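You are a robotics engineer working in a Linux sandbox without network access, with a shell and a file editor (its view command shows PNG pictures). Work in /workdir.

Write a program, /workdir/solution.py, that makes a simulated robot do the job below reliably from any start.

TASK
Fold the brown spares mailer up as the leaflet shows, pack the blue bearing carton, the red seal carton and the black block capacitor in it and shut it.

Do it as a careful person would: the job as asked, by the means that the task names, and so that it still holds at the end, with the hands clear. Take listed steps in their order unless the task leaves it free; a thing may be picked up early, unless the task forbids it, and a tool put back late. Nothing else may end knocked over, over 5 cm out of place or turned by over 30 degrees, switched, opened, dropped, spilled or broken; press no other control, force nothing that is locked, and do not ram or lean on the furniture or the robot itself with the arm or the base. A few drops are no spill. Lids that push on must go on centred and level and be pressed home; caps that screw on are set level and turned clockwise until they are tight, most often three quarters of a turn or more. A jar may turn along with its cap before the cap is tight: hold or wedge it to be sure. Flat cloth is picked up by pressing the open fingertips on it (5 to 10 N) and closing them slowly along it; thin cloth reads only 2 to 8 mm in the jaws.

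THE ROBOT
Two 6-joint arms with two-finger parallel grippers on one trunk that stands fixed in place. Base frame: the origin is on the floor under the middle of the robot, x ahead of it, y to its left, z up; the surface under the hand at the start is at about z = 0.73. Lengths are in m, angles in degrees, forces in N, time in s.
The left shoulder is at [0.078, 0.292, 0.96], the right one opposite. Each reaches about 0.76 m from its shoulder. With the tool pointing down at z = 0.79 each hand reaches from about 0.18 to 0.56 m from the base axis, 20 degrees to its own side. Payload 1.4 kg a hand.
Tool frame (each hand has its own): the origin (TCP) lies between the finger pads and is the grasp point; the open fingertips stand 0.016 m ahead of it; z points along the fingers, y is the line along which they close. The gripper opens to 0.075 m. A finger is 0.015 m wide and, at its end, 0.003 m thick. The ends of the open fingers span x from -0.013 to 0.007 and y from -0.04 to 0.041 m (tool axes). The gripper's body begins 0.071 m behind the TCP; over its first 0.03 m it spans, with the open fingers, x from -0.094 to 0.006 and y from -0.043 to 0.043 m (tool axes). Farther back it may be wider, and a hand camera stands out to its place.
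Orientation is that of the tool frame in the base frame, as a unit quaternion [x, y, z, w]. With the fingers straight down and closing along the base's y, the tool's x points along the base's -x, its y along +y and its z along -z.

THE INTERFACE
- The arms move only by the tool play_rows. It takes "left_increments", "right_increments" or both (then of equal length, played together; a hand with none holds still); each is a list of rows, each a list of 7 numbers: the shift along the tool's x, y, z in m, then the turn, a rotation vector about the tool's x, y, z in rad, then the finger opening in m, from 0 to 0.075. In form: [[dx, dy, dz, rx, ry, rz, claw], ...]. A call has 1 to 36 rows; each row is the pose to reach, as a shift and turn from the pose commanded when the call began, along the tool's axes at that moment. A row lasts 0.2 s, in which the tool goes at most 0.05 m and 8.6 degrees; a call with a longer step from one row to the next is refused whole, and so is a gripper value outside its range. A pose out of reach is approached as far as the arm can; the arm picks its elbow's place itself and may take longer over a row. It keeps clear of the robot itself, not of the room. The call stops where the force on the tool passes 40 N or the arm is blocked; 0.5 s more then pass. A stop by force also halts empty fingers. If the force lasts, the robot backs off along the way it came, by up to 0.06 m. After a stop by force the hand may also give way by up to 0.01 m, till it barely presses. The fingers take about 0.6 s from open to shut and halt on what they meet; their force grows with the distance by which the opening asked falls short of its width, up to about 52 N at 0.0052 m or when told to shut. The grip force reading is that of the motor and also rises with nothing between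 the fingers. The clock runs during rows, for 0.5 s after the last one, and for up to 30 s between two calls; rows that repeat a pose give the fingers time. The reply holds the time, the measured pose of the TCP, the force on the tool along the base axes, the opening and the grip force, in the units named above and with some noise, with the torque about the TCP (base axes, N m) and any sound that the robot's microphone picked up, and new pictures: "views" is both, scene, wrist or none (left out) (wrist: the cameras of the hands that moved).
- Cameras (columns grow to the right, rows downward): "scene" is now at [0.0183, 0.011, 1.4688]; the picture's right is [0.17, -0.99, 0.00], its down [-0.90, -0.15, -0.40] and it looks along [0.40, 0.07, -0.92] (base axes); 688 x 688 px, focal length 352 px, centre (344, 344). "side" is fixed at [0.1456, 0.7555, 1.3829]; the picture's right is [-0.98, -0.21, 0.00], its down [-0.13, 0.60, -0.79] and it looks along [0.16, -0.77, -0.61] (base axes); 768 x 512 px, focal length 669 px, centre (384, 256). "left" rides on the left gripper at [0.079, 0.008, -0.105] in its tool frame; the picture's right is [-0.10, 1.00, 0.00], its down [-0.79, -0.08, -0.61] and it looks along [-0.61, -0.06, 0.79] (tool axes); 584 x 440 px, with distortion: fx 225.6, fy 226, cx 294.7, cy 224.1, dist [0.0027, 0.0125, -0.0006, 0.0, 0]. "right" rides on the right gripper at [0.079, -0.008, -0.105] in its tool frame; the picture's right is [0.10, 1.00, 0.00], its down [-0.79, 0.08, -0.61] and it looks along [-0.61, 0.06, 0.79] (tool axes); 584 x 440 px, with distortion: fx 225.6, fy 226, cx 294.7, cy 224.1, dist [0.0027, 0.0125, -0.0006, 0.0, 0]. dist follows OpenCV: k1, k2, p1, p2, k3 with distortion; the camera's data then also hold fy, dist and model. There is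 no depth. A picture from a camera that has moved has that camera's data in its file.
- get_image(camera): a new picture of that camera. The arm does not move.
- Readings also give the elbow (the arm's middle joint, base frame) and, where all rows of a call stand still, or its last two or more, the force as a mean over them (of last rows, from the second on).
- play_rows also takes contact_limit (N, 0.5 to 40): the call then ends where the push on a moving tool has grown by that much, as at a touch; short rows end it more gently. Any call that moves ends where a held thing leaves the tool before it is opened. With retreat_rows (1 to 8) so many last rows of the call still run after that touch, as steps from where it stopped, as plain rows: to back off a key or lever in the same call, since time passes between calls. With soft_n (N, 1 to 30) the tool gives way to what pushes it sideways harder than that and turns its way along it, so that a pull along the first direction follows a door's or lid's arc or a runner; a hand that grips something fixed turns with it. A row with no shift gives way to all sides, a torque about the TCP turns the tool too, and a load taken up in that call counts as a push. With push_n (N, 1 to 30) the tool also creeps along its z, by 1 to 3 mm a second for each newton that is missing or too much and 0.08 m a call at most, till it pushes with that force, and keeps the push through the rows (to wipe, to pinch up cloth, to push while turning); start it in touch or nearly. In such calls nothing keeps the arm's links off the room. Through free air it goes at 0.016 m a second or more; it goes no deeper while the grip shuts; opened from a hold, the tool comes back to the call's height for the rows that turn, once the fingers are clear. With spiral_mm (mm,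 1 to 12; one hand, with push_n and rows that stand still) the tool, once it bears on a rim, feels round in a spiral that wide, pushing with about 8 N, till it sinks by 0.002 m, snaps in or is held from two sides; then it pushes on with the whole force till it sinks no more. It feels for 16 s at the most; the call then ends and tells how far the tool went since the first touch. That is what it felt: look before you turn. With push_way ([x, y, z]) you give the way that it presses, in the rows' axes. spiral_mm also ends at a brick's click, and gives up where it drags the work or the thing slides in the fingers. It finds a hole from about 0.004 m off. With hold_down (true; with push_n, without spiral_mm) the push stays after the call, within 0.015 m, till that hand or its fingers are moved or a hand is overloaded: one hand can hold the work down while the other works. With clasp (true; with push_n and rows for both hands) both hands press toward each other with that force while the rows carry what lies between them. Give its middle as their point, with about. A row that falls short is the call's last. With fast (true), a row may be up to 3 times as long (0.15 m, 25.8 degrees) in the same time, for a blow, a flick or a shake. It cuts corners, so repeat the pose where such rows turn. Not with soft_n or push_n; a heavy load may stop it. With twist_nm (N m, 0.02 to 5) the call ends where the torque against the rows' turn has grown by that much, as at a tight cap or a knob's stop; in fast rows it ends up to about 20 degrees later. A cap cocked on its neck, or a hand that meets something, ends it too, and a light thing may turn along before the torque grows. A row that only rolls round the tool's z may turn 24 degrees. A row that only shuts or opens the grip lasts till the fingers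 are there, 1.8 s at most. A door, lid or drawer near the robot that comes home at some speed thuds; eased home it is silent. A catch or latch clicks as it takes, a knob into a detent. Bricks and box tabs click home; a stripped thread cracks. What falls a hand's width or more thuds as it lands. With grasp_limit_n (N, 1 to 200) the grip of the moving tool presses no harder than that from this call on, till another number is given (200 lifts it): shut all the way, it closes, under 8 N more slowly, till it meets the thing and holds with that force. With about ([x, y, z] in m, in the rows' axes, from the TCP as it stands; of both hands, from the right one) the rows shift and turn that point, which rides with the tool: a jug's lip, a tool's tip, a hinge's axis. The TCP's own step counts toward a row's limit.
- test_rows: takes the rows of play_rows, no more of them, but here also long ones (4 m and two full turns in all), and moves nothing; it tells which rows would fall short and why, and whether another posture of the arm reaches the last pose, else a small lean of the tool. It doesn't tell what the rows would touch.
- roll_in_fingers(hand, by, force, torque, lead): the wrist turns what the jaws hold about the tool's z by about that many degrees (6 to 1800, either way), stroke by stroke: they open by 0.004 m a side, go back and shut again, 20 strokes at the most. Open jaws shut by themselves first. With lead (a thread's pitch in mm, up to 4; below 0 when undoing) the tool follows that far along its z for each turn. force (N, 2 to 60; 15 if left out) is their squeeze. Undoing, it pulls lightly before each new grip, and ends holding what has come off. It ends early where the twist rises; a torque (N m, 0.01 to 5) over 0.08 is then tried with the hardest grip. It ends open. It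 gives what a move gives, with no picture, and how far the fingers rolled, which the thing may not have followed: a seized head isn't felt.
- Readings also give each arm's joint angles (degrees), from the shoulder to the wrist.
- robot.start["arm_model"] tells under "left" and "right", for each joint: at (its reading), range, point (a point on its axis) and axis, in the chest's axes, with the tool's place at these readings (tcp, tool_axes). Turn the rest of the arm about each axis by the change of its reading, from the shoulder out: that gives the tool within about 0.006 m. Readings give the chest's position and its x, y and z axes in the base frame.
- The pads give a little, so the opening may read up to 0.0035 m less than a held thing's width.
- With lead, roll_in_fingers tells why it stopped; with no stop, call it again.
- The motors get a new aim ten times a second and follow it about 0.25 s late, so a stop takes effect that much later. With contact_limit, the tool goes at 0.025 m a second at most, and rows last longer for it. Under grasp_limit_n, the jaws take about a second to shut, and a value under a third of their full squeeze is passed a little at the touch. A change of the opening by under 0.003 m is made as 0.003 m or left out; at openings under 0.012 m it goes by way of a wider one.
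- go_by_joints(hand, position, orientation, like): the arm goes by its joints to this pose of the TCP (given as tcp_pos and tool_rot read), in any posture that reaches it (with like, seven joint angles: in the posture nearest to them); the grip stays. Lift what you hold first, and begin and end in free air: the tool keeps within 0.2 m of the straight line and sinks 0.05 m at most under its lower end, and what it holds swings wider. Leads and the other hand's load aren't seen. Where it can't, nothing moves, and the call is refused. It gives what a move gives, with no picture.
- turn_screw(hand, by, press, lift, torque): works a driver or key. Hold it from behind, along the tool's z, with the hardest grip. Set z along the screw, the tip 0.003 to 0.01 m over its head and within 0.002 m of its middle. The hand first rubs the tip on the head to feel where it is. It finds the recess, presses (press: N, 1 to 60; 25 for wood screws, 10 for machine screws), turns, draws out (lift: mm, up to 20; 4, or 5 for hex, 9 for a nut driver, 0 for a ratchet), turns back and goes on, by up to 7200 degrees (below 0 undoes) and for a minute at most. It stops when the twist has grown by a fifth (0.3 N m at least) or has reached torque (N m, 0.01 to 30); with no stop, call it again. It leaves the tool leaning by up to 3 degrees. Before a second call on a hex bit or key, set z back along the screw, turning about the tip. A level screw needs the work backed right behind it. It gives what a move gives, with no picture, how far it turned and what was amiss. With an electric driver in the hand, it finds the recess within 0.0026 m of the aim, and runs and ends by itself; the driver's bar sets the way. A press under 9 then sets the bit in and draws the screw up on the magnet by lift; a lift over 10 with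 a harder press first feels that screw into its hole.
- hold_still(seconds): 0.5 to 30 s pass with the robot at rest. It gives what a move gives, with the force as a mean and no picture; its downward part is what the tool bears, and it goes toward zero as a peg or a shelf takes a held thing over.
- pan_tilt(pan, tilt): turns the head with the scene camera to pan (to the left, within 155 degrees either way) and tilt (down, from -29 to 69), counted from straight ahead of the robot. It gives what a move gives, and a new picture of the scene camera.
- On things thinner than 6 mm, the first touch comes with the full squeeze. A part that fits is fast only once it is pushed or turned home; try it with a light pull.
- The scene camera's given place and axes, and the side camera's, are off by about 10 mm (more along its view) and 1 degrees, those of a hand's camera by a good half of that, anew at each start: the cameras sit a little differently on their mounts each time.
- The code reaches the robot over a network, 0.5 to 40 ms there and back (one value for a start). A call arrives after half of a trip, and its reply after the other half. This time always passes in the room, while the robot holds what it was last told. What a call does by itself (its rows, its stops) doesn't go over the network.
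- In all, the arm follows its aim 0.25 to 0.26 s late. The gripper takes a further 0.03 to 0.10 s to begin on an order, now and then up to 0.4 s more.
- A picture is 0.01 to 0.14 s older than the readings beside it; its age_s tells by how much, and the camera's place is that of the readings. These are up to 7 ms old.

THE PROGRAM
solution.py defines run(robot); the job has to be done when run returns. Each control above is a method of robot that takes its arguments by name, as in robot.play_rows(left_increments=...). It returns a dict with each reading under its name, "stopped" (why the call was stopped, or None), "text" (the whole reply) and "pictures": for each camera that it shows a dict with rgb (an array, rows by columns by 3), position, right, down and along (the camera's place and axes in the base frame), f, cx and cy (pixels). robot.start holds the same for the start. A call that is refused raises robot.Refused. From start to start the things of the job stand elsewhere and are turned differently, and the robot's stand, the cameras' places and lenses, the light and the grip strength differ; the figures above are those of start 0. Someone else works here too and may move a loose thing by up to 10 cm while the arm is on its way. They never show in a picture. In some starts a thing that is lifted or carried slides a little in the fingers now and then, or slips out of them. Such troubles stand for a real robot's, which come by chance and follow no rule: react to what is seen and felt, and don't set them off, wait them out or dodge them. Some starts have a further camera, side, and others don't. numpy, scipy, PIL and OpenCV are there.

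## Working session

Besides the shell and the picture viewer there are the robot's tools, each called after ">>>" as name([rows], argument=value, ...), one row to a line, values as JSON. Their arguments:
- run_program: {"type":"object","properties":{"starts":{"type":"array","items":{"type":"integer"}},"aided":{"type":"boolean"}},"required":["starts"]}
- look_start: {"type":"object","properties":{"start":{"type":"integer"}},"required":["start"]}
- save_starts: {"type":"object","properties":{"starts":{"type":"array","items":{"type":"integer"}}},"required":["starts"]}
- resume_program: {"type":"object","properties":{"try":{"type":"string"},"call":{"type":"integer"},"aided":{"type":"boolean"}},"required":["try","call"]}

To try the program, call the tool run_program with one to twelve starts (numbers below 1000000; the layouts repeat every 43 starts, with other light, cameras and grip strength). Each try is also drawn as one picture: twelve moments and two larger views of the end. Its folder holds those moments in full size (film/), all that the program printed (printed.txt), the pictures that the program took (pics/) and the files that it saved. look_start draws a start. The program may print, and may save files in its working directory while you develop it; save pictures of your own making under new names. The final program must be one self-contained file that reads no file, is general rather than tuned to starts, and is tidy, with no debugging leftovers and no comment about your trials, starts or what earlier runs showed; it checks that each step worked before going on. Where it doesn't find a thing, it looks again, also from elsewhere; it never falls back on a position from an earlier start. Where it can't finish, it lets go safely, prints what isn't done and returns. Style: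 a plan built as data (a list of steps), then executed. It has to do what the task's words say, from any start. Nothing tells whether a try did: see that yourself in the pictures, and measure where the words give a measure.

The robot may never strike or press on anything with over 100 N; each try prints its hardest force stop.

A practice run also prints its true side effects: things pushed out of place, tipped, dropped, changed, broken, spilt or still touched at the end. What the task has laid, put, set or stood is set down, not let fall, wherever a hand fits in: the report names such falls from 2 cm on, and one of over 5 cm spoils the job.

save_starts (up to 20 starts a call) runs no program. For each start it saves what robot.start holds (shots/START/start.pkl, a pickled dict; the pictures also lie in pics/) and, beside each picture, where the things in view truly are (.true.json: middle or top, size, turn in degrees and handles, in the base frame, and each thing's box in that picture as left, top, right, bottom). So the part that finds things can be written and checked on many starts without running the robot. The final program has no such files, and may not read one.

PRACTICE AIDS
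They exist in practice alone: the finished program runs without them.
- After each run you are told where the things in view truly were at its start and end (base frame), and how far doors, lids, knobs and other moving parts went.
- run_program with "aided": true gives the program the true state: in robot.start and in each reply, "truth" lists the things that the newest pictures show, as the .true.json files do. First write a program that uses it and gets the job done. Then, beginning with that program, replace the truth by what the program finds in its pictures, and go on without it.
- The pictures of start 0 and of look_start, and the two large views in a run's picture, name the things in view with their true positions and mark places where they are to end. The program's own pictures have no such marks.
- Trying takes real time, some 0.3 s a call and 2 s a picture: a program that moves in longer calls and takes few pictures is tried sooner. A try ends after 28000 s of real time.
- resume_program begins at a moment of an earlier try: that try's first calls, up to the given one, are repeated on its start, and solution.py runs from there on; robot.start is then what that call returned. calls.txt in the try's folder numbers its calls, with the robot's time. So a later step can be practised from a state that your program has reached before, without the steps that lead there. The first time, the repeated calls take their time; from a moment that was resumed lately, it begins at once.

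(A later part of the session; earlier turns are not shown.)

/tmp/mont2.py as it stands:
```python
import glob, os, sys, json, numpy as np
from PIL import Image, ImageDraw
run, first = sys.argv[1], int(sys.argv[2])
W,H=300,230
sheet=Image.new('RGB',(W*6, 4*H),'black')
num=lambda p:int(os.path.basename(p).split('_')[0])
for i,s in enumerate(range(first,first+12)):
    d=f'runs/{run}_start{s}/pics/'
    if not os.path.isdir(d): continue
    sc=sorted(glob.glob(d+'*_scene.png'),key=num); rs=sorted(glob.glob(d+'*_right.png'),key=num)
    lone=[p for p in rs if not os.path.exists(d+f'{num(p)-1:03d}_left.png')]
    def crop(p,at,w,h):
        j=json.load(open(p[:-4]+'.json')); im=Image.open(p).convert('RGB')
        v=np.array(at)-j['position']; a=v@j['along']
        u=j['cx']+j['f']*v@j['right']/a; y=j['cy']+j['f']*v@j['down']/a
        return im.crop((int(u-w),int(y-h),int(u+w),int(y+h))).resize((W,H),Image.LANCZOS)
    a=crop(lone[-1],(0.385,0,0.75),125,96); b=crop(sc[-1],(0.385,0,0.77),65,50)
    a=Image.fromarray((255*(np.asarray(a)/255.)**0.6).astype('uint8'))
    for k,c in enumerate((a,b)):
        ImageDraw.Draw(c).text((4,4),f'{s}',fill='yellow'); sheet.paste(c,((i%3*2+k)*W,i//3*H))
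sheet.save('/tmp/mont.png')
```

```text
truly, at the end (base frame, m): brown spares mailer middle [0.388, -0.006, 0.731], turned -89.0 degrees; blue bearing carton middle [0.382, 0.042, 0.741], turned 3.0 degrees; brown spares mailer inside top [0.392, -0.005, 0.733], turned -89.0 degrees; black block capacitor middle [0.39, -0.051, 0.742], turned -179.0 degrees; brown spares mailer right wall top middle [0.391, -0.096, 0.795], turned to 80.0 degrees (shut 90.0, open 0.0); brown spares mailer left wall top middle [0.386, 0.085, 0.795], turned to 79.8 degrees (shut 90.0, open 0.0); brown spares mailer right front ear middle [0.361, -0.096, 0.762], turned to 89.5 degrees (shut 90.0, open 0.0); brown spares mailer left front ear middle [0.357, 0.084, 0.762], turned to 89.5 degrees (shut 90.0, open 0.0); brown spares mailer right outer wall middle [0.391, -0.099, 0.763], turned to 89.6 degrees (shut 90.0, open 0.0); brown spares mailer left outer wall middle [0.386, 0.088, 0.763], turned to 89.6 degrees (shut 90.0, open 0.0); brown spares mailer right inner wall middle [0.39, -0.092, 0.765], turned to 99.3 degrees (shut 90.0, open 0.0); brown spares mailer left inner wall middle [0.386, 0.081, 0.765], turned to 99.4 degrees (shut 90.0, open 0.0); brown spares mailer right lid wing middle [0.392, -0.082, 0.77], turned to 103.2 degrees (shut 90.0, open 0.0); brown spares mailer left lid wing middle [0.388, 0.073, 0.769], turned to 98.9 degrees (shut 90.0, open 0.0); brown spares mailer left back ear middle [0.414, 0.085, 0.761], turned to 89.5 degrees (shut 90.0, open 0.0); brown spares mailer right back ear middle [0.419, -0.095, 0.761], turned to 89.5 degrees (shut 90.0, open 0.0)
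truly, parts that move: brown spares mailer right wall top turns from 90 (shut) to 0 (open) degrees: -0 at the start, -0.1 to 98.1 on the way, 80 at the end; brown spares mailer right inner wall turns from 90 (shut) to 0 (open) degrees: -0 at the start, -0 to 110.8 on the way, 99.3 at the end; brown spares mailer right outer wall turns from 90 (shut) to 0 (open) degrees: -0 at the start, -0 to 90.4 on the way, 89.6 at the end; brown spares mailer right back ear turns from 90 (shut) to 0 (open) degrees: 0 at the start, 0 to 171.1 on the way, 89.5 at the end; brown spares mailer right front ear turns from 90 (shut) to 0 (open) degrees: -0 at the start, -0 to 171.3 on the way, 89.5 at the end; brown spares mailer right lid wing turns from 90 (shut) to 0 (open) degrees: 0 at the start, -0.4 to 172 on the way, 103.2 at the end; brown spares mailer back wall turns from 90 (shut) to 0 (open) degrees: -0 at the start, -0 to 139.1 on the way, 91.2 at the end; brown spares mailer front wall turns from 90 (shut) to 0 (open) degrees: 0 at the start, -27.6 to 91.1 on the way, 89.2 at the end
raise the front wall: the front wall's edge slipped from the fingers
The mailer is folded, packed and shut.

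start 313: the program ran to its end; ended at 557 s after 426 calls; force stops 1, the hardest at 45 N; side effects: none; picture: runs/146_start313/film.png
truly, at the start (base frame, m): brown spares mailer middle [0.318, -0.105, 0.731], turned -105.0 degrees; blue bearing carton middle [0.243, 0.119, 0.738], turned 60.0 degrees; brown spares mailer inside top [0.322, -0.106, 0.733], turned -105.0 degrees; red seal carton middle [0.56, 0.214, 0.74], turned -97.0 degrees; black block capacitor middle [0.472, -0.365, 0.739], turned 151.0 degrees; brown spares mailer left front ear middle [0.269, 0.025, 0.731], turned to -0.0 degrees (shut 90.0, open 0.0); brown spares mailer left wall top middle [0.36, 0.049, 0.731], turned to -0.0 degrees (shut 90.0, open 0.0); brown spares mailer left inner wall middle [0.369, 0.082, 0.731], turned to -0.0 degrees (shut 90.0, open 0.0); brown spares mailer front wall middle [0.238, -0.083, 0.731], turned to 0.0 degrees (shut 90.0, open 0.0); brown spares mailer right outer wall middle [0.285, -0.226, 0.731], turned to -0.0 degrees (shut 90.0, open 0.0); brown spares mailer left outer wall middle [0.351, 0.016, 0.731], turned to -0.0 degrees (shut 90.0, open 0.0); brown spares mailer right front ear middle [0.21, -0.192, 0.731], turned to -0.0 degrees (shut 90.0, open 0.0); brown spares mailer back wall middle [0.398, -0.127, 0.731], turned to -0.0 degrees (shut 90.0, open 0.0); brown spares mailer right back ear middle [0.367, -0.235, 0.731], turned to 0.0 degrees (shut 90.0, open 0.0); brown spares mailer right wall top middle [0.276, -0.259, 0.731], turned to -0.0 degrees (shut 90.0, open 0.0); brown spares mailer right inner wall middle [0.267, -0.292, 0.731], turned to -0.0 degrees (shut 90.0, open 0.0)
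truly, at the end (base frame, m): brown spares mailer middle [0.382, -0.024, 0.731], turned -91.0 degrees; blue bearing carton middle [0.382, 0.02, 0.741], turned -2.0 degrees; brown spares mailer inside top [0.386, -0.024, 0.733], turned -91.0 degrees; red seal carton middle [0.386, -0.024, 0.743], turned -96.0 degrees; black block capacitor middle [0.382, -0.071, 0.742], turned 177.0 degrees; brown spares mailer right wall top middle [0.381, -0.115, 0.795], turned to 80.8 degrees (shut 90.0, open 0.0); brown spares mailer left wall top middle [0.384, 0.066, 0.795], turned to 80.2 degrees (shut 90.0, open 0.0); brown spares mailer right front ear middle [0.352, -0.114, 0.762], turned to 89.5 degrees (shut 90.0, open 0.0); brown spares mailer left front ear middle [0.354, 0.066, 0.762], turned to 89.5 degrees (shut 90.0, open 0.0); brown spares mailer right outer wall middle [0.381, -0.118, 0.763], turned to 89.6 degrees (shut 90.0, open 0.0); brown spares mailer right inner wall middle [0.381, -0.111, 0.765], turned to 98.5 degrees (shut 90.0, open 0.0); brown spares mailer left outer wall middle [0.384, 0.069, 0.763], turned to 89.6 degrees (shut 90.0, open 0.0); large former block middle [0.32, 0.44, 0.736], turned -8.0 degrees; brown spares mailer right lid wing middle [0.383, -0.101, 0.77], turned to 103.2 degrees (shut 90.0, open 0.0); brown spares mailer left inner wall middle [0.383, 0.062, 0.765], turned to 99.0 degrees (shut 90.0, open 0.0); brown spares mailer left lid wing middle [0.385, 0.054, 0.77], turned to 99.3 degrees (shut 90.0, open 0.0)
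truly, parts that move: brown spares mailer left front ear turns from 90 (shut) to 0 (open) degrees: -0 at the start, -0 to 172 on the way, 89.5 at the end; brown spares mailer left wall top turns from 90 (shut) to 0 (open) degrees: -0 at the start, -0 to 99 on the way, 80.2 at the end; brown spares mailer left inner wall turns from 90 (shut) to 0 (open) degrees: -0 at the start, -0 to 111 on the way, 99 at the end; brown spares mailer front wall turns from 90 (shut) to 0 (open) degrees: 0 at the start, -26.8 to 90.4 on the way, 89.2 at the end; brown spares mailer right outer wall turns from 90 (shut) to 0 (open) degrees: -0 at the start, -0 to 90.4 on the way, 89.6 at the end; brown spares mailer left outer wall turns from 90 (shut) to 0 (open) degrees: -0 at the start, -4.2 to 90.4 on the way, 89.6 at the end; brown spares mailer right front ear turns from 90 (shut) to 0 (open) degrees: -0 at the start, -0 to 172 on the way, 89.5 at the end; brown spares mailer back wall turns from 90 (shut) to 0 (open) degrees: -0 at the start, -0 to 138.4 on the way, 91.2 at the end
The mailer is folded, packed and shut.

start 314: the program ran to its end; ended at 617 s after 454 calls; force stops 1, the hardest at 40 N; side effects: none; picture: runs/146_start314/film.png
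truly, at the start (base frame, m): brown spares mailer middle [0.37, 0.033, 0.731], turned -99.0 degrees; blue bearing carton middle [0.542, 0.305, 0.738], turned -162.0 degrees; brown spares mailer inside top [0.374, 0.032, 0.733], turned -99.0 degrees; red seal carton middle [0.301, 0.429, 0.74], turned 136.0 degrees; black block capacitor middle [0.464, -0.184, 0.739], turned 17.0 degrees; brown spares mailer right outer wall middle [0.349, -0.091, 0.731], turned to -0.0 degrees (shut 90.0, open 0.0); brown spares mailer left inner wall middle [0.401, 0.224, 0.731], turned to -0.0 degrees (shut 90.0, open 0.0); brown spares mailer right front ear middle [0.271, -0.065, 0.731], turned to -0.0 degrees (shut 90.0, open 0.0); brown spares mailer right wall top middle [0.343, -0.125, 0.731], turned to -0.0 degrees (shut 90.0, open 0.0); brown spares mailer left wall top middle [0.396, 0.19, 0.731], turned to -0.0 degrees (shut 90.0, open 0.0); brown spares mailer right inner wall middle [0.338, -0.159, 0.731], turned to -0.0 degrees (shut 90.0, open 0.0); brown spares mailer right back ear middle [0.432, -0.092, 0.731], turned to 0.0 degrees (shut 90.0, open 0.0); brown spares mailer front wall middle [0.288, 0.046, 0.731], turned to 0.0 degrees (shut 90.0, open 0.0); brown spares mailer left outer wall middle [0.39, 0.156, 0.731], turned to -0.0 degrees (shut 90.0, open 0.0); brown spares mailer left front ear middle [0.308, 0.157, 0.731], turned to -0.0 degrees (shut 90.0, open 0.0); brown spares mailer back wall middle [0.452, 0.019, 0.731], turned to -0.0 degrees (shut 90.0, open 0.0)
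truly, at the end (base frame, m): brown spares mailer middle [0.373, -0.006, 0.731], turned -86.0 degrees; brown spares mailer inside top [0.377, -0.005, 0.733], turned -86.0 degrees; red seal carton middle [0.371, -0.005, 0.743], turned -179.0 degrees; brown spares mailer right wall top middle [0.379, -0.096, 0.795], turned to 79.5 degrees (shut 90.0, open 0.0); brown spares mailer left wall top middle [0.366, 0.084, 0.795], turned to 79.6 degrees (shut 90.0, open 0.0); brown spares mailer right front ear middle [0.35, -0.098, 0.762], turned to 89.5 degrees (shut 90.0, open 0.0); brown spares mailer left front ear middle [0.337, 0.082, 0.762], turned to 89.5 degrees (shut 90.0, open 0.0); brown spares mailer right outer wall middle [0.38, -0.099, 0.763], turned to 89.7 degrees (shut 90.0, open 0.0); brown spares mailer left outer wall middle [0.366, 0.088, 0.763], turned to 89.6 degrees (shut 90.0, open 0.0); brown spares mailer right inner wall middle [0.379, -0.092, 0.765], turned to 99.8 degrees (shut 90.0, open 0.0); brown spares mailer left inner wall middle [0.367, 0.081, 0.765], turned to 99.6 degrees (shut 90.0, open 0.0); brown spares mailer right lid wing middle [0.38, -0.082, 0.77], turned to 103.2 degrees (shut 90.0, open 0.0); brown spares mailer left lid wing middle [0.369, 0.073, 0.769], turned to 98.9 degrees (shut 90.0, open 0.0); brown spares mailer left back ear middle [0.395, 0.086, 0.761], turned to 89.5 degrees (shut 90.0, open 0.0); brown spares mailer front wall middle [0.321, -0.009, 0.763], turned to 89.2 degrees (shut 90.0, open 0.0); brown spares mailer lid middle [0.373, -0.006, 0.792], turned to 91.4 degrees (shut 90.0, open 0.0)
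truly, parts that move: brown spares mailer right outer wall turns from 90 (shut) to 0 (open) degrees: -0 at the start, -0 to 90.4 on the way, 89.7 at the end; brown spares mailer left inner wall turns from 90 (shut) to 0 (open) degrees: -0 at the start, -0 to 111.1 on the way, 99.6 at the end; brown spares mailer right front ear turns from 90 (shut) to 0 (open) degrees: -0 at the start, -0 to 171.4 on the way, 89.5 at the end; brown spares mailer right wall top turns from 90 (shut) to 0 (open) degrees: -0 at the start, -0.1 to 97.9 on the way, 79.5 at the end; brown spares mailer left wall top turns from 90 (shut) to 0 (open) degrees: -0 at the start, -0 to 97.9 on the way, 79.6 at the end; brown spares mailer right inner wall turns from 90 (shut) to 0 (open) degrees: -0 at the start, -0 to 110.5 on the way, 99.8 at the end; brown spares mailer right back ear turns from 90 (shut) to 0 (open) degrees: 0 at the start, 0 to 171.3 on the way, 89.4 at the end; brown spares mailer front wall turns from 90 (shut) to 0 (open) degrees: 0 at the start, -26.4 to 90.7 on the way, 89.2 at the end
The mailer is folded, packed and shut.

start 315: the program ran to its end; ended at 592 s after 430 calls; force stops 0; side effects: none; picture: runs/146_start315/film.png
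truly, at the start (base frame, m): brown spares mailer middle [0.374, 0.055, 0.731], turned -68.0 degrees; blue bearing carton middle [0.268, 0.365, 0.738], turned -29.0 degrees; brown spares mailer inside top [0.378, 0.056, 0.733], turned -68.0 degrees; red seal carton middle [0.443, 0.317, 0.74], turned -168.0 degrees; black block capacitor middle [0.356, -0.275, 0.739], turned -87.0 degrees; brown spares mailer front wall middle [0.297, 0.025, 0.731], turned to 0.0 degrees (shut 90.0, open 0.0); brown spares mailer right front ear middle [0.339, -0.08, 0.731], turned to -0.0 degrees (shut 90.0, open 0.0); brown spares mailer left inner wall middle [0.303, 0.235, 0.731], turned to -0.0 degrees (shut 90.0, open 0.0); brown spares mailer left wall top middle [0.315, 0.204, 0.731], turned to -0.0 degrees (shut 90.0, open 0.0); brown spares mailer right outer wall middle [0.42, -0.061, 0.731], turned to -0.0 degrees (shut 90.0, open 0.0); brown spares mailer left back ear middle [0.408, 0.19, 0.731], turned to 0.0 degrees (shut 90.0, open 0.0); brown spares mailer left front ear middle [0.257, 0.13, 0.731], turned to -0.0 degrees (shut 90.0, open 0.0); brown spares mailer left outer wall middle [0.328, 0.171, 0.731], turned to -0.0 degrees (shut 90.0, open 0.0); brown spares mailer right wall top middle [0.433, -0.094, 0.731], turned to -0.0 degrees (shut 90.0, open 0.0); brown spares mailer left lid wing middle [0.488, 0.213, 0.731], turned to 0.0 degrees (shut 90.0, open 0.0); brown spares mailer right inner wall middle [0.445, -0.125, 0.731], turned to -0.0 degrees (shut 90.0, open 0.0)
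truly, at the end (base frame, m): brown spares mailer middle [0.384, -0.006, 0.731], turned -89.0 degrees; blue bearing carton middle [0.379, 0.037, 0.741], turned -89.0 degrees; red seal carton middle [0.385, -0.007, 0.743], turned 179.0 degrees; black block capacitor middle [0.386, -0.054, 0.742], turned -177.0 degrees; brown spares mailer right wall top middle [0.386, -0.096, 0.795], turned to 79.4 degrees (shut 90.0, open 0.0); brown spares mailer left wall top middle [0.382, 0.084, 0.795], turned to 80.2 degrees (shut 90.0, open 0.0); brown spares mailer left front ear middle [0.352, 0.084, 0.762], turned to 89.5 degrees (shut 90.0, open 0.0); brown spares mailer right outer wall middle [0.386, -0.099, 0.763], turned to 89.7 degrees (shut 90.0, open 0.0); brown spares mailer right inner wall middle [0.386, -0.092, 0.765], turned to 99.8 degrees (shut 90.0, open 0.0); brown spares mailer left outer wall middle [0.382, 0.088, 0.763], turned to 89.6 degrees (shut 90.0, open 0.0); brown spares mailer right lid wing middle [0.387, -0.082, 0.77], turned to 103.2 degrees (shut 90.0, open 0.0); brown spares mailer left inner wall middle [0.382, 0.081, 0.765], turned to 99.1 degrees (shut 90.0, open 0.0); brown spares mailer left lid wing middle [0.383, 0.073, 0.77], turned to 99.3 degrees (shut 90.0, open 0.0); brown spares mailer right back ear middle [0.414, -0.095, 0.761], turned to 89.5 degrees (shut 90.0, open 0.0); brown spares mailer left back ear middle [0.41, 0.085, 0.761], turned to 89.5 degrees (shut 90.0, open 0.0); large former block middle [0.32, 0.49, 0.736], turned -8.0 degrees
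truly, parts that move: brown spares mailer front wall turns from 90 (shut) to 0 (open) degrees: 0 at the start, -27.5 to 89.8 on the way, 89.2 at the end; brown spares mailer right front ear turns from 90 (shut) to 0 (open) degrees: -0 at the start, -0 to 171.7 on the way, 89.5 at the end; brown spares mailer left inner wall turns from 90 (shut) to 0 (open) degrees: -0 at the start, -0 to 111.8 on the way, 99.1 at the end; brown spares mailer left wall top turns from 90 (shut) to 0 (open) degrees: -0 at the start, -0.1 to 98.2 on the way, 80.2 at the end; brown spares mailer right outer wall turns from 90 (shut) to 0 (open) degrees: -0 at the start, -0 to 90.4 on the way, 89.7 at the end; brown spares mailer left back ear turns from 90 (shut) to 0 (open) degrees: 0 at the start, -0.1 to 168.1 on the way, 89.5 at the end; brown spares mailer left front ear turns from 90 (shut) to 0 (open) degrees: -0 at the start, -0 to 172 on the way, 89.5 at the end; brown spares mailer left outer wall turns from 90 (shut) to 0 (open) degrees: -0 at the start, -5.2 to 90.4 on the way, 89.6 at the end
The mailer is folded, packed and shut.

start 316: the program ran to its end; ended at 652 s after 473 calls; force stops 0; side effects: none; picture: runs/146_start316/film.png
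truly, at the start (base frame, m): brown spares mailer middle [0.435, -0.141, 0.731], turned -131.0 degrees; blue bearing carton middle [0.668, 0.012, 0.738], turned 7.0 degrees; brown spares mailer inside top [0.438, -0.143, 0.733], turned -131.0 degrees; red seal carton middle [0.475, 0.2, 0.74], turned -75.0 degrees; black block capacitor middle [0.521, -0.442, 0.739], turned 116.0 degrees; brown spares mailer right outer wall middle [0.353, -0.235, 0.731], turned to -0.0 degrees (shut 90.0, open 0.0); small former block middle [0.43, 0.49, 0.736], turned 8.0 degrees; brown spares mailer right wall top middle [0.33, -0.262, 0.731], turned to -0.0 degrees (shut 90.0, open 0.0); brown spares mailer right front ear middle [0.299, -0.173, 0.731], turned to -0.0 degrees (shut 90.0, open 0.0); large former block middle [0.42, 0.39, 0.736], turned -8.0 degrees; brown spares mailer right inner wall middle [0.308, -0.287, 0.731], turned to -0.0 degrees (shut 90.0, open 0.0); brown spares mailer right back ear middle [0.423, -0.279, 0.731], turned to 0.0 degrees (shut 90.0, open 0.0); brown spares mailer front wall middle [0.372, -0.087, 0.731], turned to 0.0 degrees (shut 90.0, open 0.0); brown spares mailer back wall middle [0.498, -0.195, 0.731], turned to -0.0 degrees (shut 90.0, open 0.0); steel clamp collar middle [0.545, 0.405, 0.735], turned -90.0 degrees; brown spares mailer right lid wing middle [0.491, -0.327, 0.731], turned to 0.0 degrees (shut 90.0, open 0.0)
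truly, at the end (base frame, m): brown spares mailer middle [0.377, -0.002, 0.731], turned -86.0 degrees; blue bearing carton middle [0.373, 0.043, 0.741], turned 3.0 degrees; brown spares mailer inside top [0.381, -0.002, 0.733], turned -86.0 degrees; red seal carton middle [0.381, -0.001, 0.743], turned -89.0 degrees; black block capacitor middle [0.381, -0.047, 0.742], turned -176.0 degrees; brown spares mailer left wall top middle [0.37, 0.088, 0.795], turned to 79.8 degrees (shut 90.0, open 0.0); brown spares mailer right wall top middle [0.384, -0.092, 0.795], turned to 80.2 degrees (shut 90.0, open 0.0); brown spares mailer right front ear middle [0.354, -0.094, 0.762], turned to 89.5 degrees (shut 90.0, open 0.0); brown spares mailer left front ear middle [0.341, 0.085, 0.762], turned to 89.5 degrees (shut 90.0, open 0.0); brown spares mailer left outer wall middle [0.37, 0.091, 0.763], turned to 89.6 degrees (shut 90.0, open 0.0); brown spares mailer right outer wall middle [0.384, -0.095, 0.763], turned to 89.6 degrees (shut 90.0, open 0.0); brown spares mailer left inner wall middle [0.37, 0.084, 0.765], turned to 99.5 degrees (shut 90.0, open 0.0); brown spares mailer right inner wall middle [0.383, -0.088, 0.765], turned to 99.0 degrees (shut 90.0, open 0.0); brown spares mailer left lid wing middle [0.373, 0.075, 0.77], turned to 101.7 degrees (shut 90.0, open 0.0); brown spares mailer right lid wing middle [0.384, -0.079, 0.77], turned to 103.2 degrees (shut 90.0, open 0.0); large former block middle [0.42, 0.39, 0.736], turned -8.0 degrees
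truly, parts that move: brown spares mailer right outer wall turns from 90 (shut) to 0 (open) degrees: -0 at the start, -0 to 90.4 on the way, 89.6 at the end; brown spares mailer right wall top turns from 90 (shut) to 0 (open) degrees: -0 at the start, -0.1 to 98.1 on the way, 80.2 at the end; brown spares mailer right front ear turns from 90 (shut) to 0 (open) degrees: -0 at the start, -0 to 172 on the way, 89.5 at the end; brown spares mailer right inner wall turns from 90 (shut) to 0 (open) degrees: -0 at the start, -0 to 110.1 on the way, 99 at the end; brown spares mailer right back ear turns from 90 (shut) to 0 (open) degrees: 0 at the start, 0 to 170.5 on the way, 89.5 at the end; brown spares mailer front wall turns from 90 (shut) to 0 (open) degrees: 0 at the start, -25.7 to 90.7 on the way, 89.2 at the end; brown spares mailer back wall turns from 90 (shut) to 0 (open) degrees: -0 at the start, -0 to 138.5 on the way, 91.2 at the end; brown spares mailer right lid wing turns from 90 (shut) to 0 (open) degrees: 0 at the start, 0 to 172 on the way, 103.2 at the end
The mailer is folded, packed and shut.

start 317: the program ran to its end; ended at 617 s after 456 calls; force stops 0; side effects: none; picture: runs/146_start317/film.png
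truly, at the start (base frame, m): brown spares mailer middle [0.317, -0.139, 0.731], turned -74.0 degrees; blue bearing carton middle [0.428, 0.222, 0.738], turned 84.0 degrees; brown spares mailer inside top [0.32, -0.138, 0.733], turned -74.0 degrees; red seal carton middle [0.425, 0.124, 0.74], turned 28.0 degrees; black block capacitor middle [0.57, -0.366, 0.739], turned -55.0 degrees; brown spares mailer left wall top middle [0.273, 0.015, 0.731], turned to -0.0 degrees (shut 90.0, open 0.0); brown spares mailer left inner wall middle [0.263, 0.048, 0.731], turned to -0.0 degrees (shut 90.0, open 0.0); brown spares mailer left outer wall middle [0.282, -0.019, 0.731], turned to -0.0 degrees (shut 90.0, open 0.0); brown spares mailer left front ear middle [0.207, -0.053, 0.731], turned to -0.0 degrees (shut 90.0, open 0.0); brown spares mailer right outer wall middle [0.351, -0.259, 0.731], turned to -0.0 degrees (shut 90.0, open 0.0); brown spares mailer left back ear middle [0.364, -0.008, 0.731], turned to 0.0 degrees (shut 90.0, open 0.0); brown spares mailer right front ear middle [0.269, -0.269, 0.731], turned to -0.0 degrees (shut 90.0, open 0.0); brown spares mailer right wall top middle [0.361, -0.292, 0.731], turned to -0.0 degrees (shut 90.0, open 0.0); brown spares mailer right inner wall middle [0.37, -0.325, 0.731], turned to -0.0 degrees (shut 90.0, open 0.0); brown spares mailer right back ear middle [0.426, -0.224, 0.731], turned to 0.0 degrees (shut 90.0, open 0.0); brown spares mailer front wall middle [0.237, -0.162, 0.731], turned to 0.0 degrees (shut 90.0, open 0.0)
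truly, at the end (base frame, m): brown spares mailer middle [0.375, 0.013, 0.731], turned -85.0 degrees; blue bearing carton middle [0.37, 0.056, 0.741], turned 94.0 degrees; brown spares mailer inside top [0.379, 0.013, 0.733], turned -85.0 degrees; black block capacitor middle [0.382, -0.033, 0.742], turned 5.0 degrees; large former block middle [0.32, 0.39, 0.736], turned -8.0 degrees; brown spares mailer left wall top middle [0.367, 0.103, 0.795], turned to 79.8 degrees (shut 90.0, open 0.0); brown spares mailer right wall top middle [0.383, -0.077, 0.795], turned to 79.8 degrees (shut 90.0, open 0.0); brown spares mailer left front ear middle [0.338, 0.1, 0.762], turned to 89.5 degrees (shut 90.0, open 0.0); brown spares mailer left outer wall middle [0.367, 0.106, 0.763], turned to 89.6 degrees (shut 90.0, open 0.0); brown spares mailer right outer wall middle [0.383, -0.08, 0.763], turned to 89.6 degrees (shut 90.0, open 0.0); brown spares mailer left inner wall middle [0.367, 0.099, 0.765], turned to 99.4 degrees (shut 90.0, open 0.0); brown spares mailer right inner wall middle [0.383, -0.073, 0.765], turned to 99.5 degrees (shut 90.0, open 0.0); brown spares mailer left lid wing middle [0.37, 0.09, 0.77], turned to 101.4 degrees (shut 90.0, open 0.0); brown spares mailer right lid wing middle [0.383, -0.063, 0.77], turned to 103.2 degrees (shut 90.0, open 0.0); brown spares mailer left back ear middle [0.395, 0.105, 0.761], turned to 89.5 degrees (shut 90.0, open 0.0); small former block middle [0.33, 0.49, 0.736], turned 8.0 degrees
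truly, parts that move: brown spares mailer left wall top turns from 90 (shut) to 0 (open) degrees: -0 at the start, -0.1 to 98.1 on the way, 79.8 at the end; brown spares mailer left inner wall turns from 90 (shut) to 0 (open) degrees: -0 at the start, -0 to 111.3 on the way, 99.4 at the end; brown spares mailer left outer wall turns from 90 (shut) to 0 (open) degrees: -0 at the start, -4.4 to 90.4 on the way, 89.6 at the end; brown spares mailer left front ear turns from 90 (shut) to 0 (open) degrees: -0 at the start, -0 to 172 on the way, 89.5 at the end; brown spares mailer right outer wall turns from 90 (shut) to 0 (open) degrees: -0 at the start, -0.2 to 90.4 on the way, 89.6 at the end; brown spares mailer left back ear turns from 90 (shut) to 0 (open) degrees: 0 at the start, -0.4 to 168.4 on the way, 89.5 at the end; brown spares mailer right front ear turns from 90 (shut) to 0 (open) degrees: -0 at the start, -0 to 171.5 on the way, 89.5 at the end; brown spares mailer right wall top turns from 90 (shut) to 0 (open) degrees: -0 at the start, -0.1 to 98.1 on the way, 79.8 at the end
The mailer is folded, packed and shut.

start 318: the program ran to its end; ended at 653 s after 471 calls; force stops 0; side effects: none; picture: runs/146_start318/film.png
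truly, at the start (base frame, m): brown spares mailer middle [0.414, -0.034, 0.731], turned -107.0 degrees; blue bearing carton middle [0.564, 0.141, 0.738], turned 61.0 degrees; brown spares mailer inside top [0.417, -0.035, 0.733], turned -107.0 degrees; red seal carton middle [0.486, 0.284, 0.74], turned 44.0 degrees; black block capacitor middle [0.46, -0.33, 0.739], turned 111.0 degrees; small former block middle [0.43, 0.54, 0.736], turned 8.0 degrees; brown spares mailer right front ear middle [0.303, -0.118, 0.731], turned to -0.0 degrees (shut 90.0, open 0.0); large former block middle [0.42, 0.44, 0.736], turned -8.0 degrees; brown spares mailer right outer wall middle [0.378, -0.154, 0.731], turned to -0.0 degrees (shut 90.0, open 0.0); brown spares mailer right wall top middle [0.368, -0.187, 0.731], turned to -0.0 degrees (shut 90.0, open 0.0); brown spares mailer right inner wall middle [0.358, -0.22, 0.731], turned to -0.0 degrees (shut 90.0, open 0.0); brown spares mailer front wall middle [0.334, -0.01, 0.731], turned to 0.0 degrees (shut 90.0, open 0.0); brown spares mailer right back ear middle [0.46, -0.165, 0.731], turned to 0.0 degrees (shut 90.0, open 0.0); brown spares mailer back wall middle [0.493, -0.058, 0.731], turned to -0.0 degrees (shut 90.0, open 0.0); steel clamp collar middle [0.545, 0.455, 0.735], turned -90.0 degrees; medium former block middle [0.58, 0.545, 0.736], turned 0.0 degrees
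truly, at the end (base frame, m): brown spares mailer middle [0.372, -0.002, 0.731], turned -88.0 degrees; blue bearing carton middle [0.368, 0.043, 0.741], turned 90.0 degrees; brown spares mailer inside top [0.376, -0.002, 0.733], turned -88.0 degrees; red seal carton middle [0.371, 0.0, 0.743], turned 86.0 degrees; black block capacitor middle [0.371, -0.047, 0.742], turned 1.0 degrees; brown spares mailer right wall top middle [0.374, -0.092, 0.795], turned to 79.9 degrees (shut 90.0, open 0.0); brown spares mailer left wall top middle [0.369, 0.088, 0.795], turned to 80.1 degrees (shut 90.0, open 0.0); brown spares mailer right front ear middle [0.345, -0.093, 0.762], turned to 89.5 degrees (shut 90.0, open 0.0); brown spares mailer left front ear middle [0.34, 0.087, 0.762], turned to 89.5 degrees (shut 90.0, open 0.0); brown spares mailer right outer wall middle [0.374, -0.096, 0.763], turned to 89.6 degrees (shut 90.0, open 0.0); brown spares mailer right inner wall middle [0.374, -0.088, 0.765], turned to 99.4 degrees (shut 90.0, open 0.0); brown spares mailer left outer wall middle [0.369, 0.091, 0.763], turned to 89.6 degrees (shut 90.0, open 0.0); brown spares mailer right lid wing middle [0.375, -0.079, 0.77], turned to 103.2 degrees (shut 90.0, open 0.0); brown spares mailer left inner wall middle [0.369, 0.084, 0.765], turned to 99.2 degrees (shut 90.0, open 0.0); brown spares mailer left lid wing middle [0.371, 0.077, 0.769], turned to 98.4 degrees (shut 90.0, open 0.0); brown spares mailer left back ear middle [0.397, 0.089, 0.761], turned to 89.5 degrees (shut 90.0, open 0.0)
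truly, parts that move: brown spares mailer right front ear turns from 90 (shut) to 0 (open) degrees: -0 at the start, -0 to 172 on the way, 89.5 at the end; brown spares mailer right outer wall turns from 90 (shut) to 0 (open) degrees: -0 at the start, -0 to 90.4 on the way, 89.6 at the end; brown spares mailer right wall top turns from 90 (shut) to 0 (open) degrees: -0 at the start, -0.1 to 99 on the way, 79.9 at the end; brown spares mailer right inner wall turns from 90 (shut) to 0 (open) degrees: -0 at the start, -0 to 110.3 on the way, 99.4 at the end; brown spares mailer front wall turns from 90 (shut) to 0 (open) degrees: 0 at the start, -26.8 to 90.7 on the way, 89.2 at the end; brown spares mailer right back ear turns from 90 (shut) to 0 (open) degrees: 0 at the start, 0 to 170.3 on the way, 89.5 at the end; brown spares mailer back wall turns from 90 (shut) to 0 (open) degrees: -0 at the start, -0 to 138.7 on the way, 91.2 at the end; brown spares mailer left front ear turns from 90 (shut) to 0 (open) degrees: -0 at the start, -0 to 171.9 on the way, 89.5 at the end
move the black block capacitor aside: the black block capacitor slipped out
move the black block capacitor aside: the hand missed the black block capacitor
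The mailer is folded, packed and shut.

start 319: the program ran to its end; ended at 614 s after 449 calls; force stops 0; side effects: none; picture: runs/146_start319/film.png
truly, at the start (base frame, m): brown spares mailer middle [0.427, 0.117, 0.731], turned -97.0 degrees; blue bearing carton middle [0.721, 0.392, 0.738], turned -114.0 degrees; brown spares mailer inside top [0.431, 0.116, 0.733], turned -97.0 degrees; red seal carton middle [0.4, 0.484, 0.74], turned 81.0 degrees; black block capacitor middle [0.441, -0.261, 0.739], turned -56.0 degrees; brown spares mailer right front ear middle [0.333, 0.014, 0.731], turned to -0.0 degrees (shut 90.0, open 0.0); brown spares mailer right wall top middle [0.409, -0.042, 0.731], turned to -0.0 degrees (shut 90.0, open 0.0); brown spares mailer right outer wall middle [0.413, -0.007, 0.731], turned to -0.0 degrees (shut 90.0, open 0.0); brown spares mailer left front ear middle [0.359, 0.238, 0.731], turned to -0.0 degrees (shut 90.0, open 0.0); brown spares mailer right inner wall middle [0.405, -0.076, 0.731], turned to -0.0 degrees (shut 90.0, open 0.0); brown spares mailer front wall middle [0.345, 0.126, 0.731], turned to -0.0 degrees (shut 90.0, open 0.0); brown spares mailer left outer wall middle [0.441, 0.241, 0.731], turned to -0.0 degrees (shut 90.0, open 0.0); brown spares mailer left wall top middle [0.445, 0.276, 0.731], turned to -0.0 degrees (shut 90.0, open 0.0); brown spares mailer left inner wall middle [0.449, 0.309, 0.731], turned to -0.0 degrees (shut 90.0, open 0.0); brown spares mailer right back ear middle [0.495, -0.004, 0.731], turned to 0.0 degrees (shut 90.0, open 0.0); brown spares mailer left back ear middle [0.521, 0.219, 0.731], turned to 0.0 degrees (shut 90.0, open 0.0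)
truly, at the end (base frame, m): brown spares mailer middle [0.378, 0.001, 0.731], turned -86.0 degrees; blue bearing carton middle [0.373, 0.046, 0.741], turned -88.0 degrees; red seal carton middle [0.377, 0.003, 0.743], turned 89.0 degrees; black block capacitor middle [0.383, -0.044, 0.742], turned -176.0 degrees; brown spares mailer right wall top middle [0.385, -0.089, 0.795], turned to 80.4 degrees (shut 90.0, open 0.0); brown spares mailer left wall top middle [0.372, 0.091, 0.795], turned to 80.0 degrees (shut 90.0, open 0.0); brown spares mailer left front ear middle [0.343, 0.089, 0.762], turned to 89.5 degrees (shut 90.0, open 0.0); brown spares mailer right outer wall middle [0.385, -0.092, 0.763], turned to 89.6 degrees (shut 90.0, open 0.0); brown spares mailer right inner wall middle [0.384, -0.085, 0.765], turned to 98.8 degrees (shut 90.0, open 0.0); brown spares mailer left outer wall middle [0.371, 0.094, 0.763], turned to 89.6 degrees (shut 90.0, open 0.0); brown spares mailer right lid wing middle [0.385, -0.075, 0.77], turned to 103.2 degrees (shut 90.0, open 0.0); brown spares mailer left inner wall middle [0.372, 0.087, 0.765], turned to 99.3 degrees (shut 90.0, open 0.0); brown spares mailer left lid wing middle [0.374, 0.079, 0.769], turned to 98.5 degrees (shut 90.0, open 0.0); brown spares mailer right back ear middle [0.413, -0.087, 0.761], turned to 89.5 degrees (shut 90.0, open 0.0); brown spares mailer left back ear middle [0.4, 0.093, 0.761], turned to 89.5 degrees (shut 90.0, open 0.0); brown spares mailer lid middle [0.378, 0.001, 0.792], turned to 91.4 degrees (shut 90.0, open 0.0)
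truly, parts that move: brown spares mailer right front ear turns from 90 (shut) to 0 (open) degrees: -0 at the start, -0 to 172 on the way, 89.5 at the end; brown spares mailer right wall top turns from 90 (shut) to 0 (open) degrees: -0 at the start, -0.1 to 98.2 on the way, 80.4 at the end; brown spares mailer right outer wall turns from 90 (shut) to 0 (open) degrees: -0 at the start, -0 to 90.4 on the way, 89.6 at the end; brown spares mailer left front ear turns from 90 (shut) to 0 (open) degrees: -0 at the start, -0 to 172 on the way, 89.5 at the end; brown spares mailer right inner wall turns from 90 (shut) to 0 (open) degrees: -0 at the start, -0 to 110.8 on the way, 98.8 at the end; brown spares mailer front wall turns from 90 (shut) to 0 (open) degrees: -0 at the start, -27.1 to 91 on the way, 89.2 at the end; brown spares mailer left outer wall turns from 90 (shut) to 0 (open) degrees: -0 at the start, -5 to 90.4 on the way, 89.6 at the end; brown spares mailer left wall top turns from 90 (shut) to 0 (open) degrees: -0 at the start, -0 to 98.2 on the way, 80 at the end
The mailer is folded, packed and shut.

start 320: the program ran to its end; ended at 638 s after 466 calls; force stops 0; side effects: none; picture: runs/146_start320/film.png
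truly, at the start (base frame, m): brown spares mailer middle [0.453, 0.036, 0.731], turned -65.0 degrees; blue bearing carton middle [0.46, 0.246, 0.738], turned -89.0 degrees; brown spares mailer inside top [0.456, 0.038, 0.733], turned -65.0 degrees; red seal carton middle [0.496, 0.316, 0.74], turned -172.0 degrees; black block capacitor middle [0.449, -0.331, 0.739], turned 60.0 degrees; brown spares mailer left inner wall middle [0.37, 0.212, 0.731], turned to -0.0 degrees (shut 90.0, open 0.0); brown spares mailer left wall top middle [0.385, 0.181, 0.731], turned to -0.0 degrees (shut 90.0, open 0.0); brown spares mailer left outer wall middle [0.4, 0.149, 0.731], turned to -0.0 degrees (shut 90.0, open 0.0); brown spares mailer left back ear middle [0.479, 0.173, 0.731], turned to 0.0 degrees (shut 90.0, open 0.0); brown spares mailer left front ear middle [0.331, 0.103, 0.731], turned to -0.0 degrees (shut 90.0, open 0.0); brown spares mailer left lid wing middle [0.557, 0.201, 0.731], turned to 0.0 degrees (shut 90.0, open 0.0); brown spares mailer right front ear middle [0.427, -0.1, 0.731], turned to -0.0 degrees (shut 90.0, open 0.0); brown spares mailer front wall middle [0.378, 0.001, 0.731], turned to 0.0 degrees (shut 90.0, open 0.0); brown spares mailer back wall middle [0.528, 0.072, 0.731], turned to -0.0 degrees (shut 90.0, open 0.0); brown spares mailer lid middle [0.602, 0.106, 0.731], turned to -0.0 degrees (shut 90.0, open 0.0); brown spares mailer right outer wall middle [0.506, -0.077, 0.731], turned to -0.0 degrees (shut 90.0, open 0.0)
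truly, at the end (base frame, m): brown spares mailer middle [0.377, 0.005, 0.731], turned -88.0 degrees; blue bearing carton middle [0.372, 0.048, 0.741], turned -89.0 degrees; brown spares mailer inside top [0.381, 0.006, 0.733], turned -88.0 degrees; red seal carton middle [0.375, 0.005, 0.743], turned 177.0 degrees; black block capacitor middle [0.379, -0.041, 0.742], turned 2.0 degrees; brown spares mailer right wall top middle [0.38, -0.085, 0.795], turned to 82.0 degrees (shut 90.0, open 0.0); brown spares mailer left wall top middle [0.374, 0.096, 0.795], turned to 80.2 degrees (shut 90.0, open 0.0); brown spares mailer left front ear middle [0.345, 0.095, 0.762], turned to 89.5 degrees (shut 90.0, open 0.0); brown spares mailer right outer wall middle [0.38, -0.088, 0.763], turned to 89.6 degrees (shut 90.0, open 0.0); brown spares mailer left outer wall middle [0.374, 0.099, 0.763], turned to 89.6 degrees (shut 90.0, open 0.0); brown spares mailer right inner wall middle [0.38, -0.081, 0.765], turned to 97.3 degrees (shut 90.0, open 0.0); brown spares mailer left inner wall middle [0.374, 0.092, 0.765], turned to 99.1 degrees (shut 90.0, open 0.0); brown spares mailer right lid wing middle [0.381, -0.071, 0.77], turned to 103.2 degrees (shut 90.0, open 0.0); brown spares mailer left lid wing middle [0.376, 0.083, 0.77], turned to 101.5 degrees (shut 90.0, open 0.0); brown spares mailer left back ear middle [0.403, 0.096, 0.761], turned to 89.5 degrees (shut 90.0, open 0.0); brown spares mailer lid middle [0.377, 0.005, 0.792], turned to 91.3 degrees (shut 90.0, open 0.0)
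truly, parts that move: brown spares mailer left inner wall turns from 90 (shut) to 0 (open) degrees: -0 at the start, -0 to 110.4 on the way, 99.1 at the end; brown spares mailer left wall top turns from 90 (shut) to 0 (open) degrees: -0 at the start, -0.1 to 98.2 on the way, 80.2 at the end; brown spares mailer left outer wall turns from 90 (shut) to 0 (open) degrees: -0 at the start, -5 to 90.4 on the way, 89.6 at the end; brown spares mailer left back ear turns from 90 (shut) to 0 (open) degrees: 0 at the start, -0.3 to 168.2 on the way, 89.5 at the end; brown spares mailer left front ear turns from 90 (shut) to 0 (open) degrees: -0 at the start, -0 to 172 on the way, 89.5 at the end; brown spares mailer left lid wing turns from 90 (shut) to 0 (open) degrees: 0 at the start, -1.2 to 172 on the way, 101.5 at the end; brown spares mailer right front ear turns from 90 (shut) to 0 (open) degrees: -0 at the start, -0 to 171.8 on the way, 89.4 at the end; brown spares mailer front wall turns from 90 (shut) to 0 (open) degrees: 0 at the start, -27.8 to 91.4 on the way, 89.2 at the end
The mailer is folded, packed and shut.

start 321: the program ran to its end; ended at 643 s after 477 calls; force stops 0; side effects: none; picture: runs/146_start321/film.png
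truly, at the start (base frame, m): brown spares mailer middle [0.278, 0.091, 0.731], turned -99.0 degrees; blue bearing carton middle [0.234, 0.34, 0.738], turned 145.0 degrees; brown spares mailer inside top [0.282, 0.091, 0.733], turned -99.0 degrees; red seal carton middle [0.424, 0.275, 0.74], turned 75.0 degrees; black block capacitor middle [0.4, -0.139, 0.739], turned 51.0 degrees; brown spares mailer right outer wall middle [0.258, -0.032, 0.731], turned to -0.0 degrees (shut 90.0, open 0.0); brown spares mailer right wall top middle [0.252, -0.067, 0.731], turned to -0.0 degrees (shut 90.0, open 0.0); brown spares mailer right back ear middle [0.34, -0.033, 0.731], turned to 0.0 degrees (shut 90.0, open 0.0); brown spares mailer left inner wall middle [0.31, 0.282, 0.731], turned to -0.0 degrees (shut 90.0, open 0.0); brown spares mailer right front ear middle [0.179, -0.006, 0.731], turned to -0.0 degrees (shut 90.0, open 0.0); brown spares mailer right inner wall middle [0.246, -0.1, 0.731], turned to -0.0 degrees (shut 90.0, open 0.0); brown spares mailer left wall top middle [0.304, 0.249, 0.731], turned to -0.0 degrees (shut 90.0, open 0.0); brown spares mailer back wall middle [0.36, 0.078, 0.731], turned to -0.0 degrees (shut 90.0, open 0.0); brown spares mailer front wall middle [0.197, 0.105, 0.731], turned to 0.0 degrees (shut 90.0, open 0.0); brown spares mailer left outer wall middle [0.299, 0.215, 0.731], turned to -0.0 degrees (shut 90.0, open 0.0); brown spares mailer right lid wing middle [0.423, -0.039, 0.731], turned to 0.0 degrees (shut 90.0, open 0.0)
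truly, at the end (base frame, m): brown spares mailer middle [0.384, 0.004, 0.731], turned -88.0 degrees; blue bearing carton middle [0.382, 0.047, 0.741], turned -178.0 degrees; red seal carton middle [0.383, 0.004, 0.743], turned 87.0 degrees; black block capacitor middle [0.389, -0.044, 0.742], turned 3.0 degrees; brown spares mailer right wall top middle [0.387, -0.086, 0.795], turned to 80.1 degrees (shut 90.0, open 0.0); brown spares mailer left wall top middle [0.381, 0.094, 0.795], turned to 80.6 degrees (shut 90.0, open 0.0); brown spares mailer right front ear middle [0.358, -0.087, 0.762], turned to 89.5 degrees (shut 90.0, open 0.0); brown spares mailer left front ear middle [0.352, 0.093, 0.762], turned to 89.5 degrees (shut 90.0, open 0.0); brown spares mailer right outer wall middle [0.387, -0.089, 0.763], turned to 89.6 degrees (shut 90.0, open 0.0); brown spares mailer right inner wall middle [0.387, -0.082, 0.765], turned to 99.1 degrees (shut 90.0, open 0.0); brown spares mailer left outer wall middle [0.381, 0.098, 0.763], turned to 89.6 degrees (shut 90.0, open 0.0); brown spares mailer right lid wing middle [0.388, -0.072, 0.77], turned to 103.2 degrees (shut 90.0, open 0.0); brown spares mailer left inner wall middle [0.381, 0.091, 0.765], turned to 98.7 degrees (shut 90.0, open 0.0); brown spares mailer left lid wing middle [0.383, 0.082, 0.77], turned to 101.4 degrees (shut 90.0, open 0.0); brown spares mailer left back ear middle [0.409, 0.095, 0.761], turned to 89.5 degrees (shut 90.0, open 0.0); brown spares mailer lid middle [0.384, 0.004, 0.792], turned to 91.3 degrees (shut 90.0, open 0.0)
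truly, parts that move: brown spares mailer right outer wall turns from 90 (shut) to 0 (open) degrees: -0 at the start, -0 to 90.4 on the way, 89.6 at the end; brown spares mailer right wall top turns from 90 (shut) to 0 (open) degrees: -0 at the start, -0.1 to 99 on the way, 80.1 at the end; brown spares mailer right back ear turns from 90 (shut) to 0 (open) degrees: 0 at the start, 0 to 170.8 on the way, 89.5 at the end; brown spares mailer left inner wall turns from 90 (shut) to 0 (open) degrees: -0 at the start, -0 to 111.5 on the way, 98.7 at the end; brown spares mailer right front ear turns from 90 (shut) to 0 (open) degrees: -0 at the start, -0 to 172 on the way, 89.5 at the end; brown spares mailer right inner wall turns from 90 (shut) to 0 (open) degrees: -0 at the start, -0 to 110.7 on the way, 99.1 at the end; brown spares mailer left wall top turns from 90 (shut) to 0 (open) degrees: -0 at the start, -0.1 to 98.1 on the way, 80.6 at the end; brown spares mailer back wall turns from 90 (shut) to 0 (open) degrees: -0 at the start, -0 to 138.9 on the way, 91.2 at the end
The mailer is folded, packed and shut.
```

```bash
cd /workdir; cmp solution.py /tmp/final_v4.py && cmp solution.py runs/146_start321/solution.py && cmp solution.py runs/145_start298/solution.py && echo "same file as in both batches"; python /tmp/mont2.py 146 310; grep -v "folded, packed and shut" runs/14[56]_*/printed.txt; grep -l "folded, packed and shut" runs/14[56]_*/printed.txt | wc -l
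```

```text
same file as in both batches
runs/145_start299/printed.txt:raise the front wall: the front wall's edge slipped from the fingers
runs/145_start299/printed.txt:pack the black block capacitor: the black block capacitor slipped out
runs/145_start300/printed.txt:move the blue bearing carton aside: the hand missed the blue bearing carton
runs/145_start300/printed.txt:raise the front wall: the front wall's edge slipped from the fingers
runs/145_start306/printed.txt:move the blue bearing carton aside: the blue bearing carton slipped out
runs/145_start306/printed.txt:pack the black block capacitor: the black block capacitor slipped out
runs/145_start307/printed.txt:move the blue bearing carton aside: the blue bearing carton slipped out
runs/146_start311/printed.txt:move the blue bearing carton aside: the hand missed the blue bearing carton
runs/146_start312/printed.txt:raise the front wall: the front wall's edge slipped from the fingers
runs/146_start318/printed.txt:move the black block capacitor aside: the black block capacitor slipped out
runs/146_start318/printed.txt:move the black block capacitor aside: the hand missed the black block capacitor
24
```

View /tmp/mont.png

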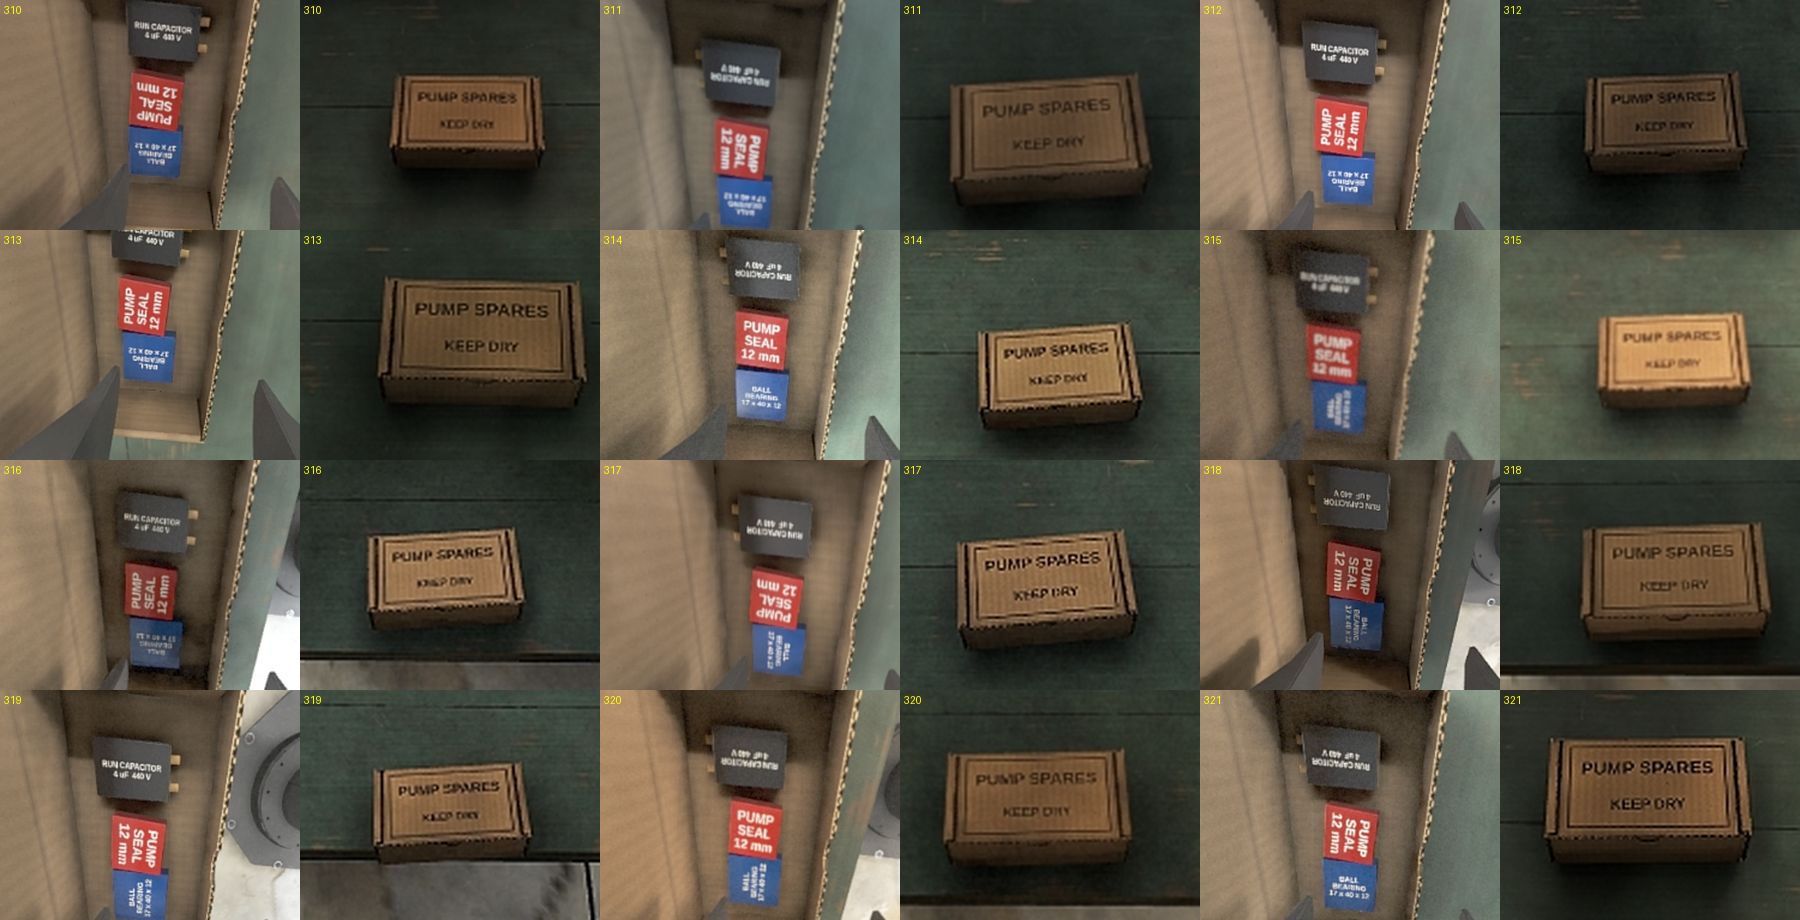

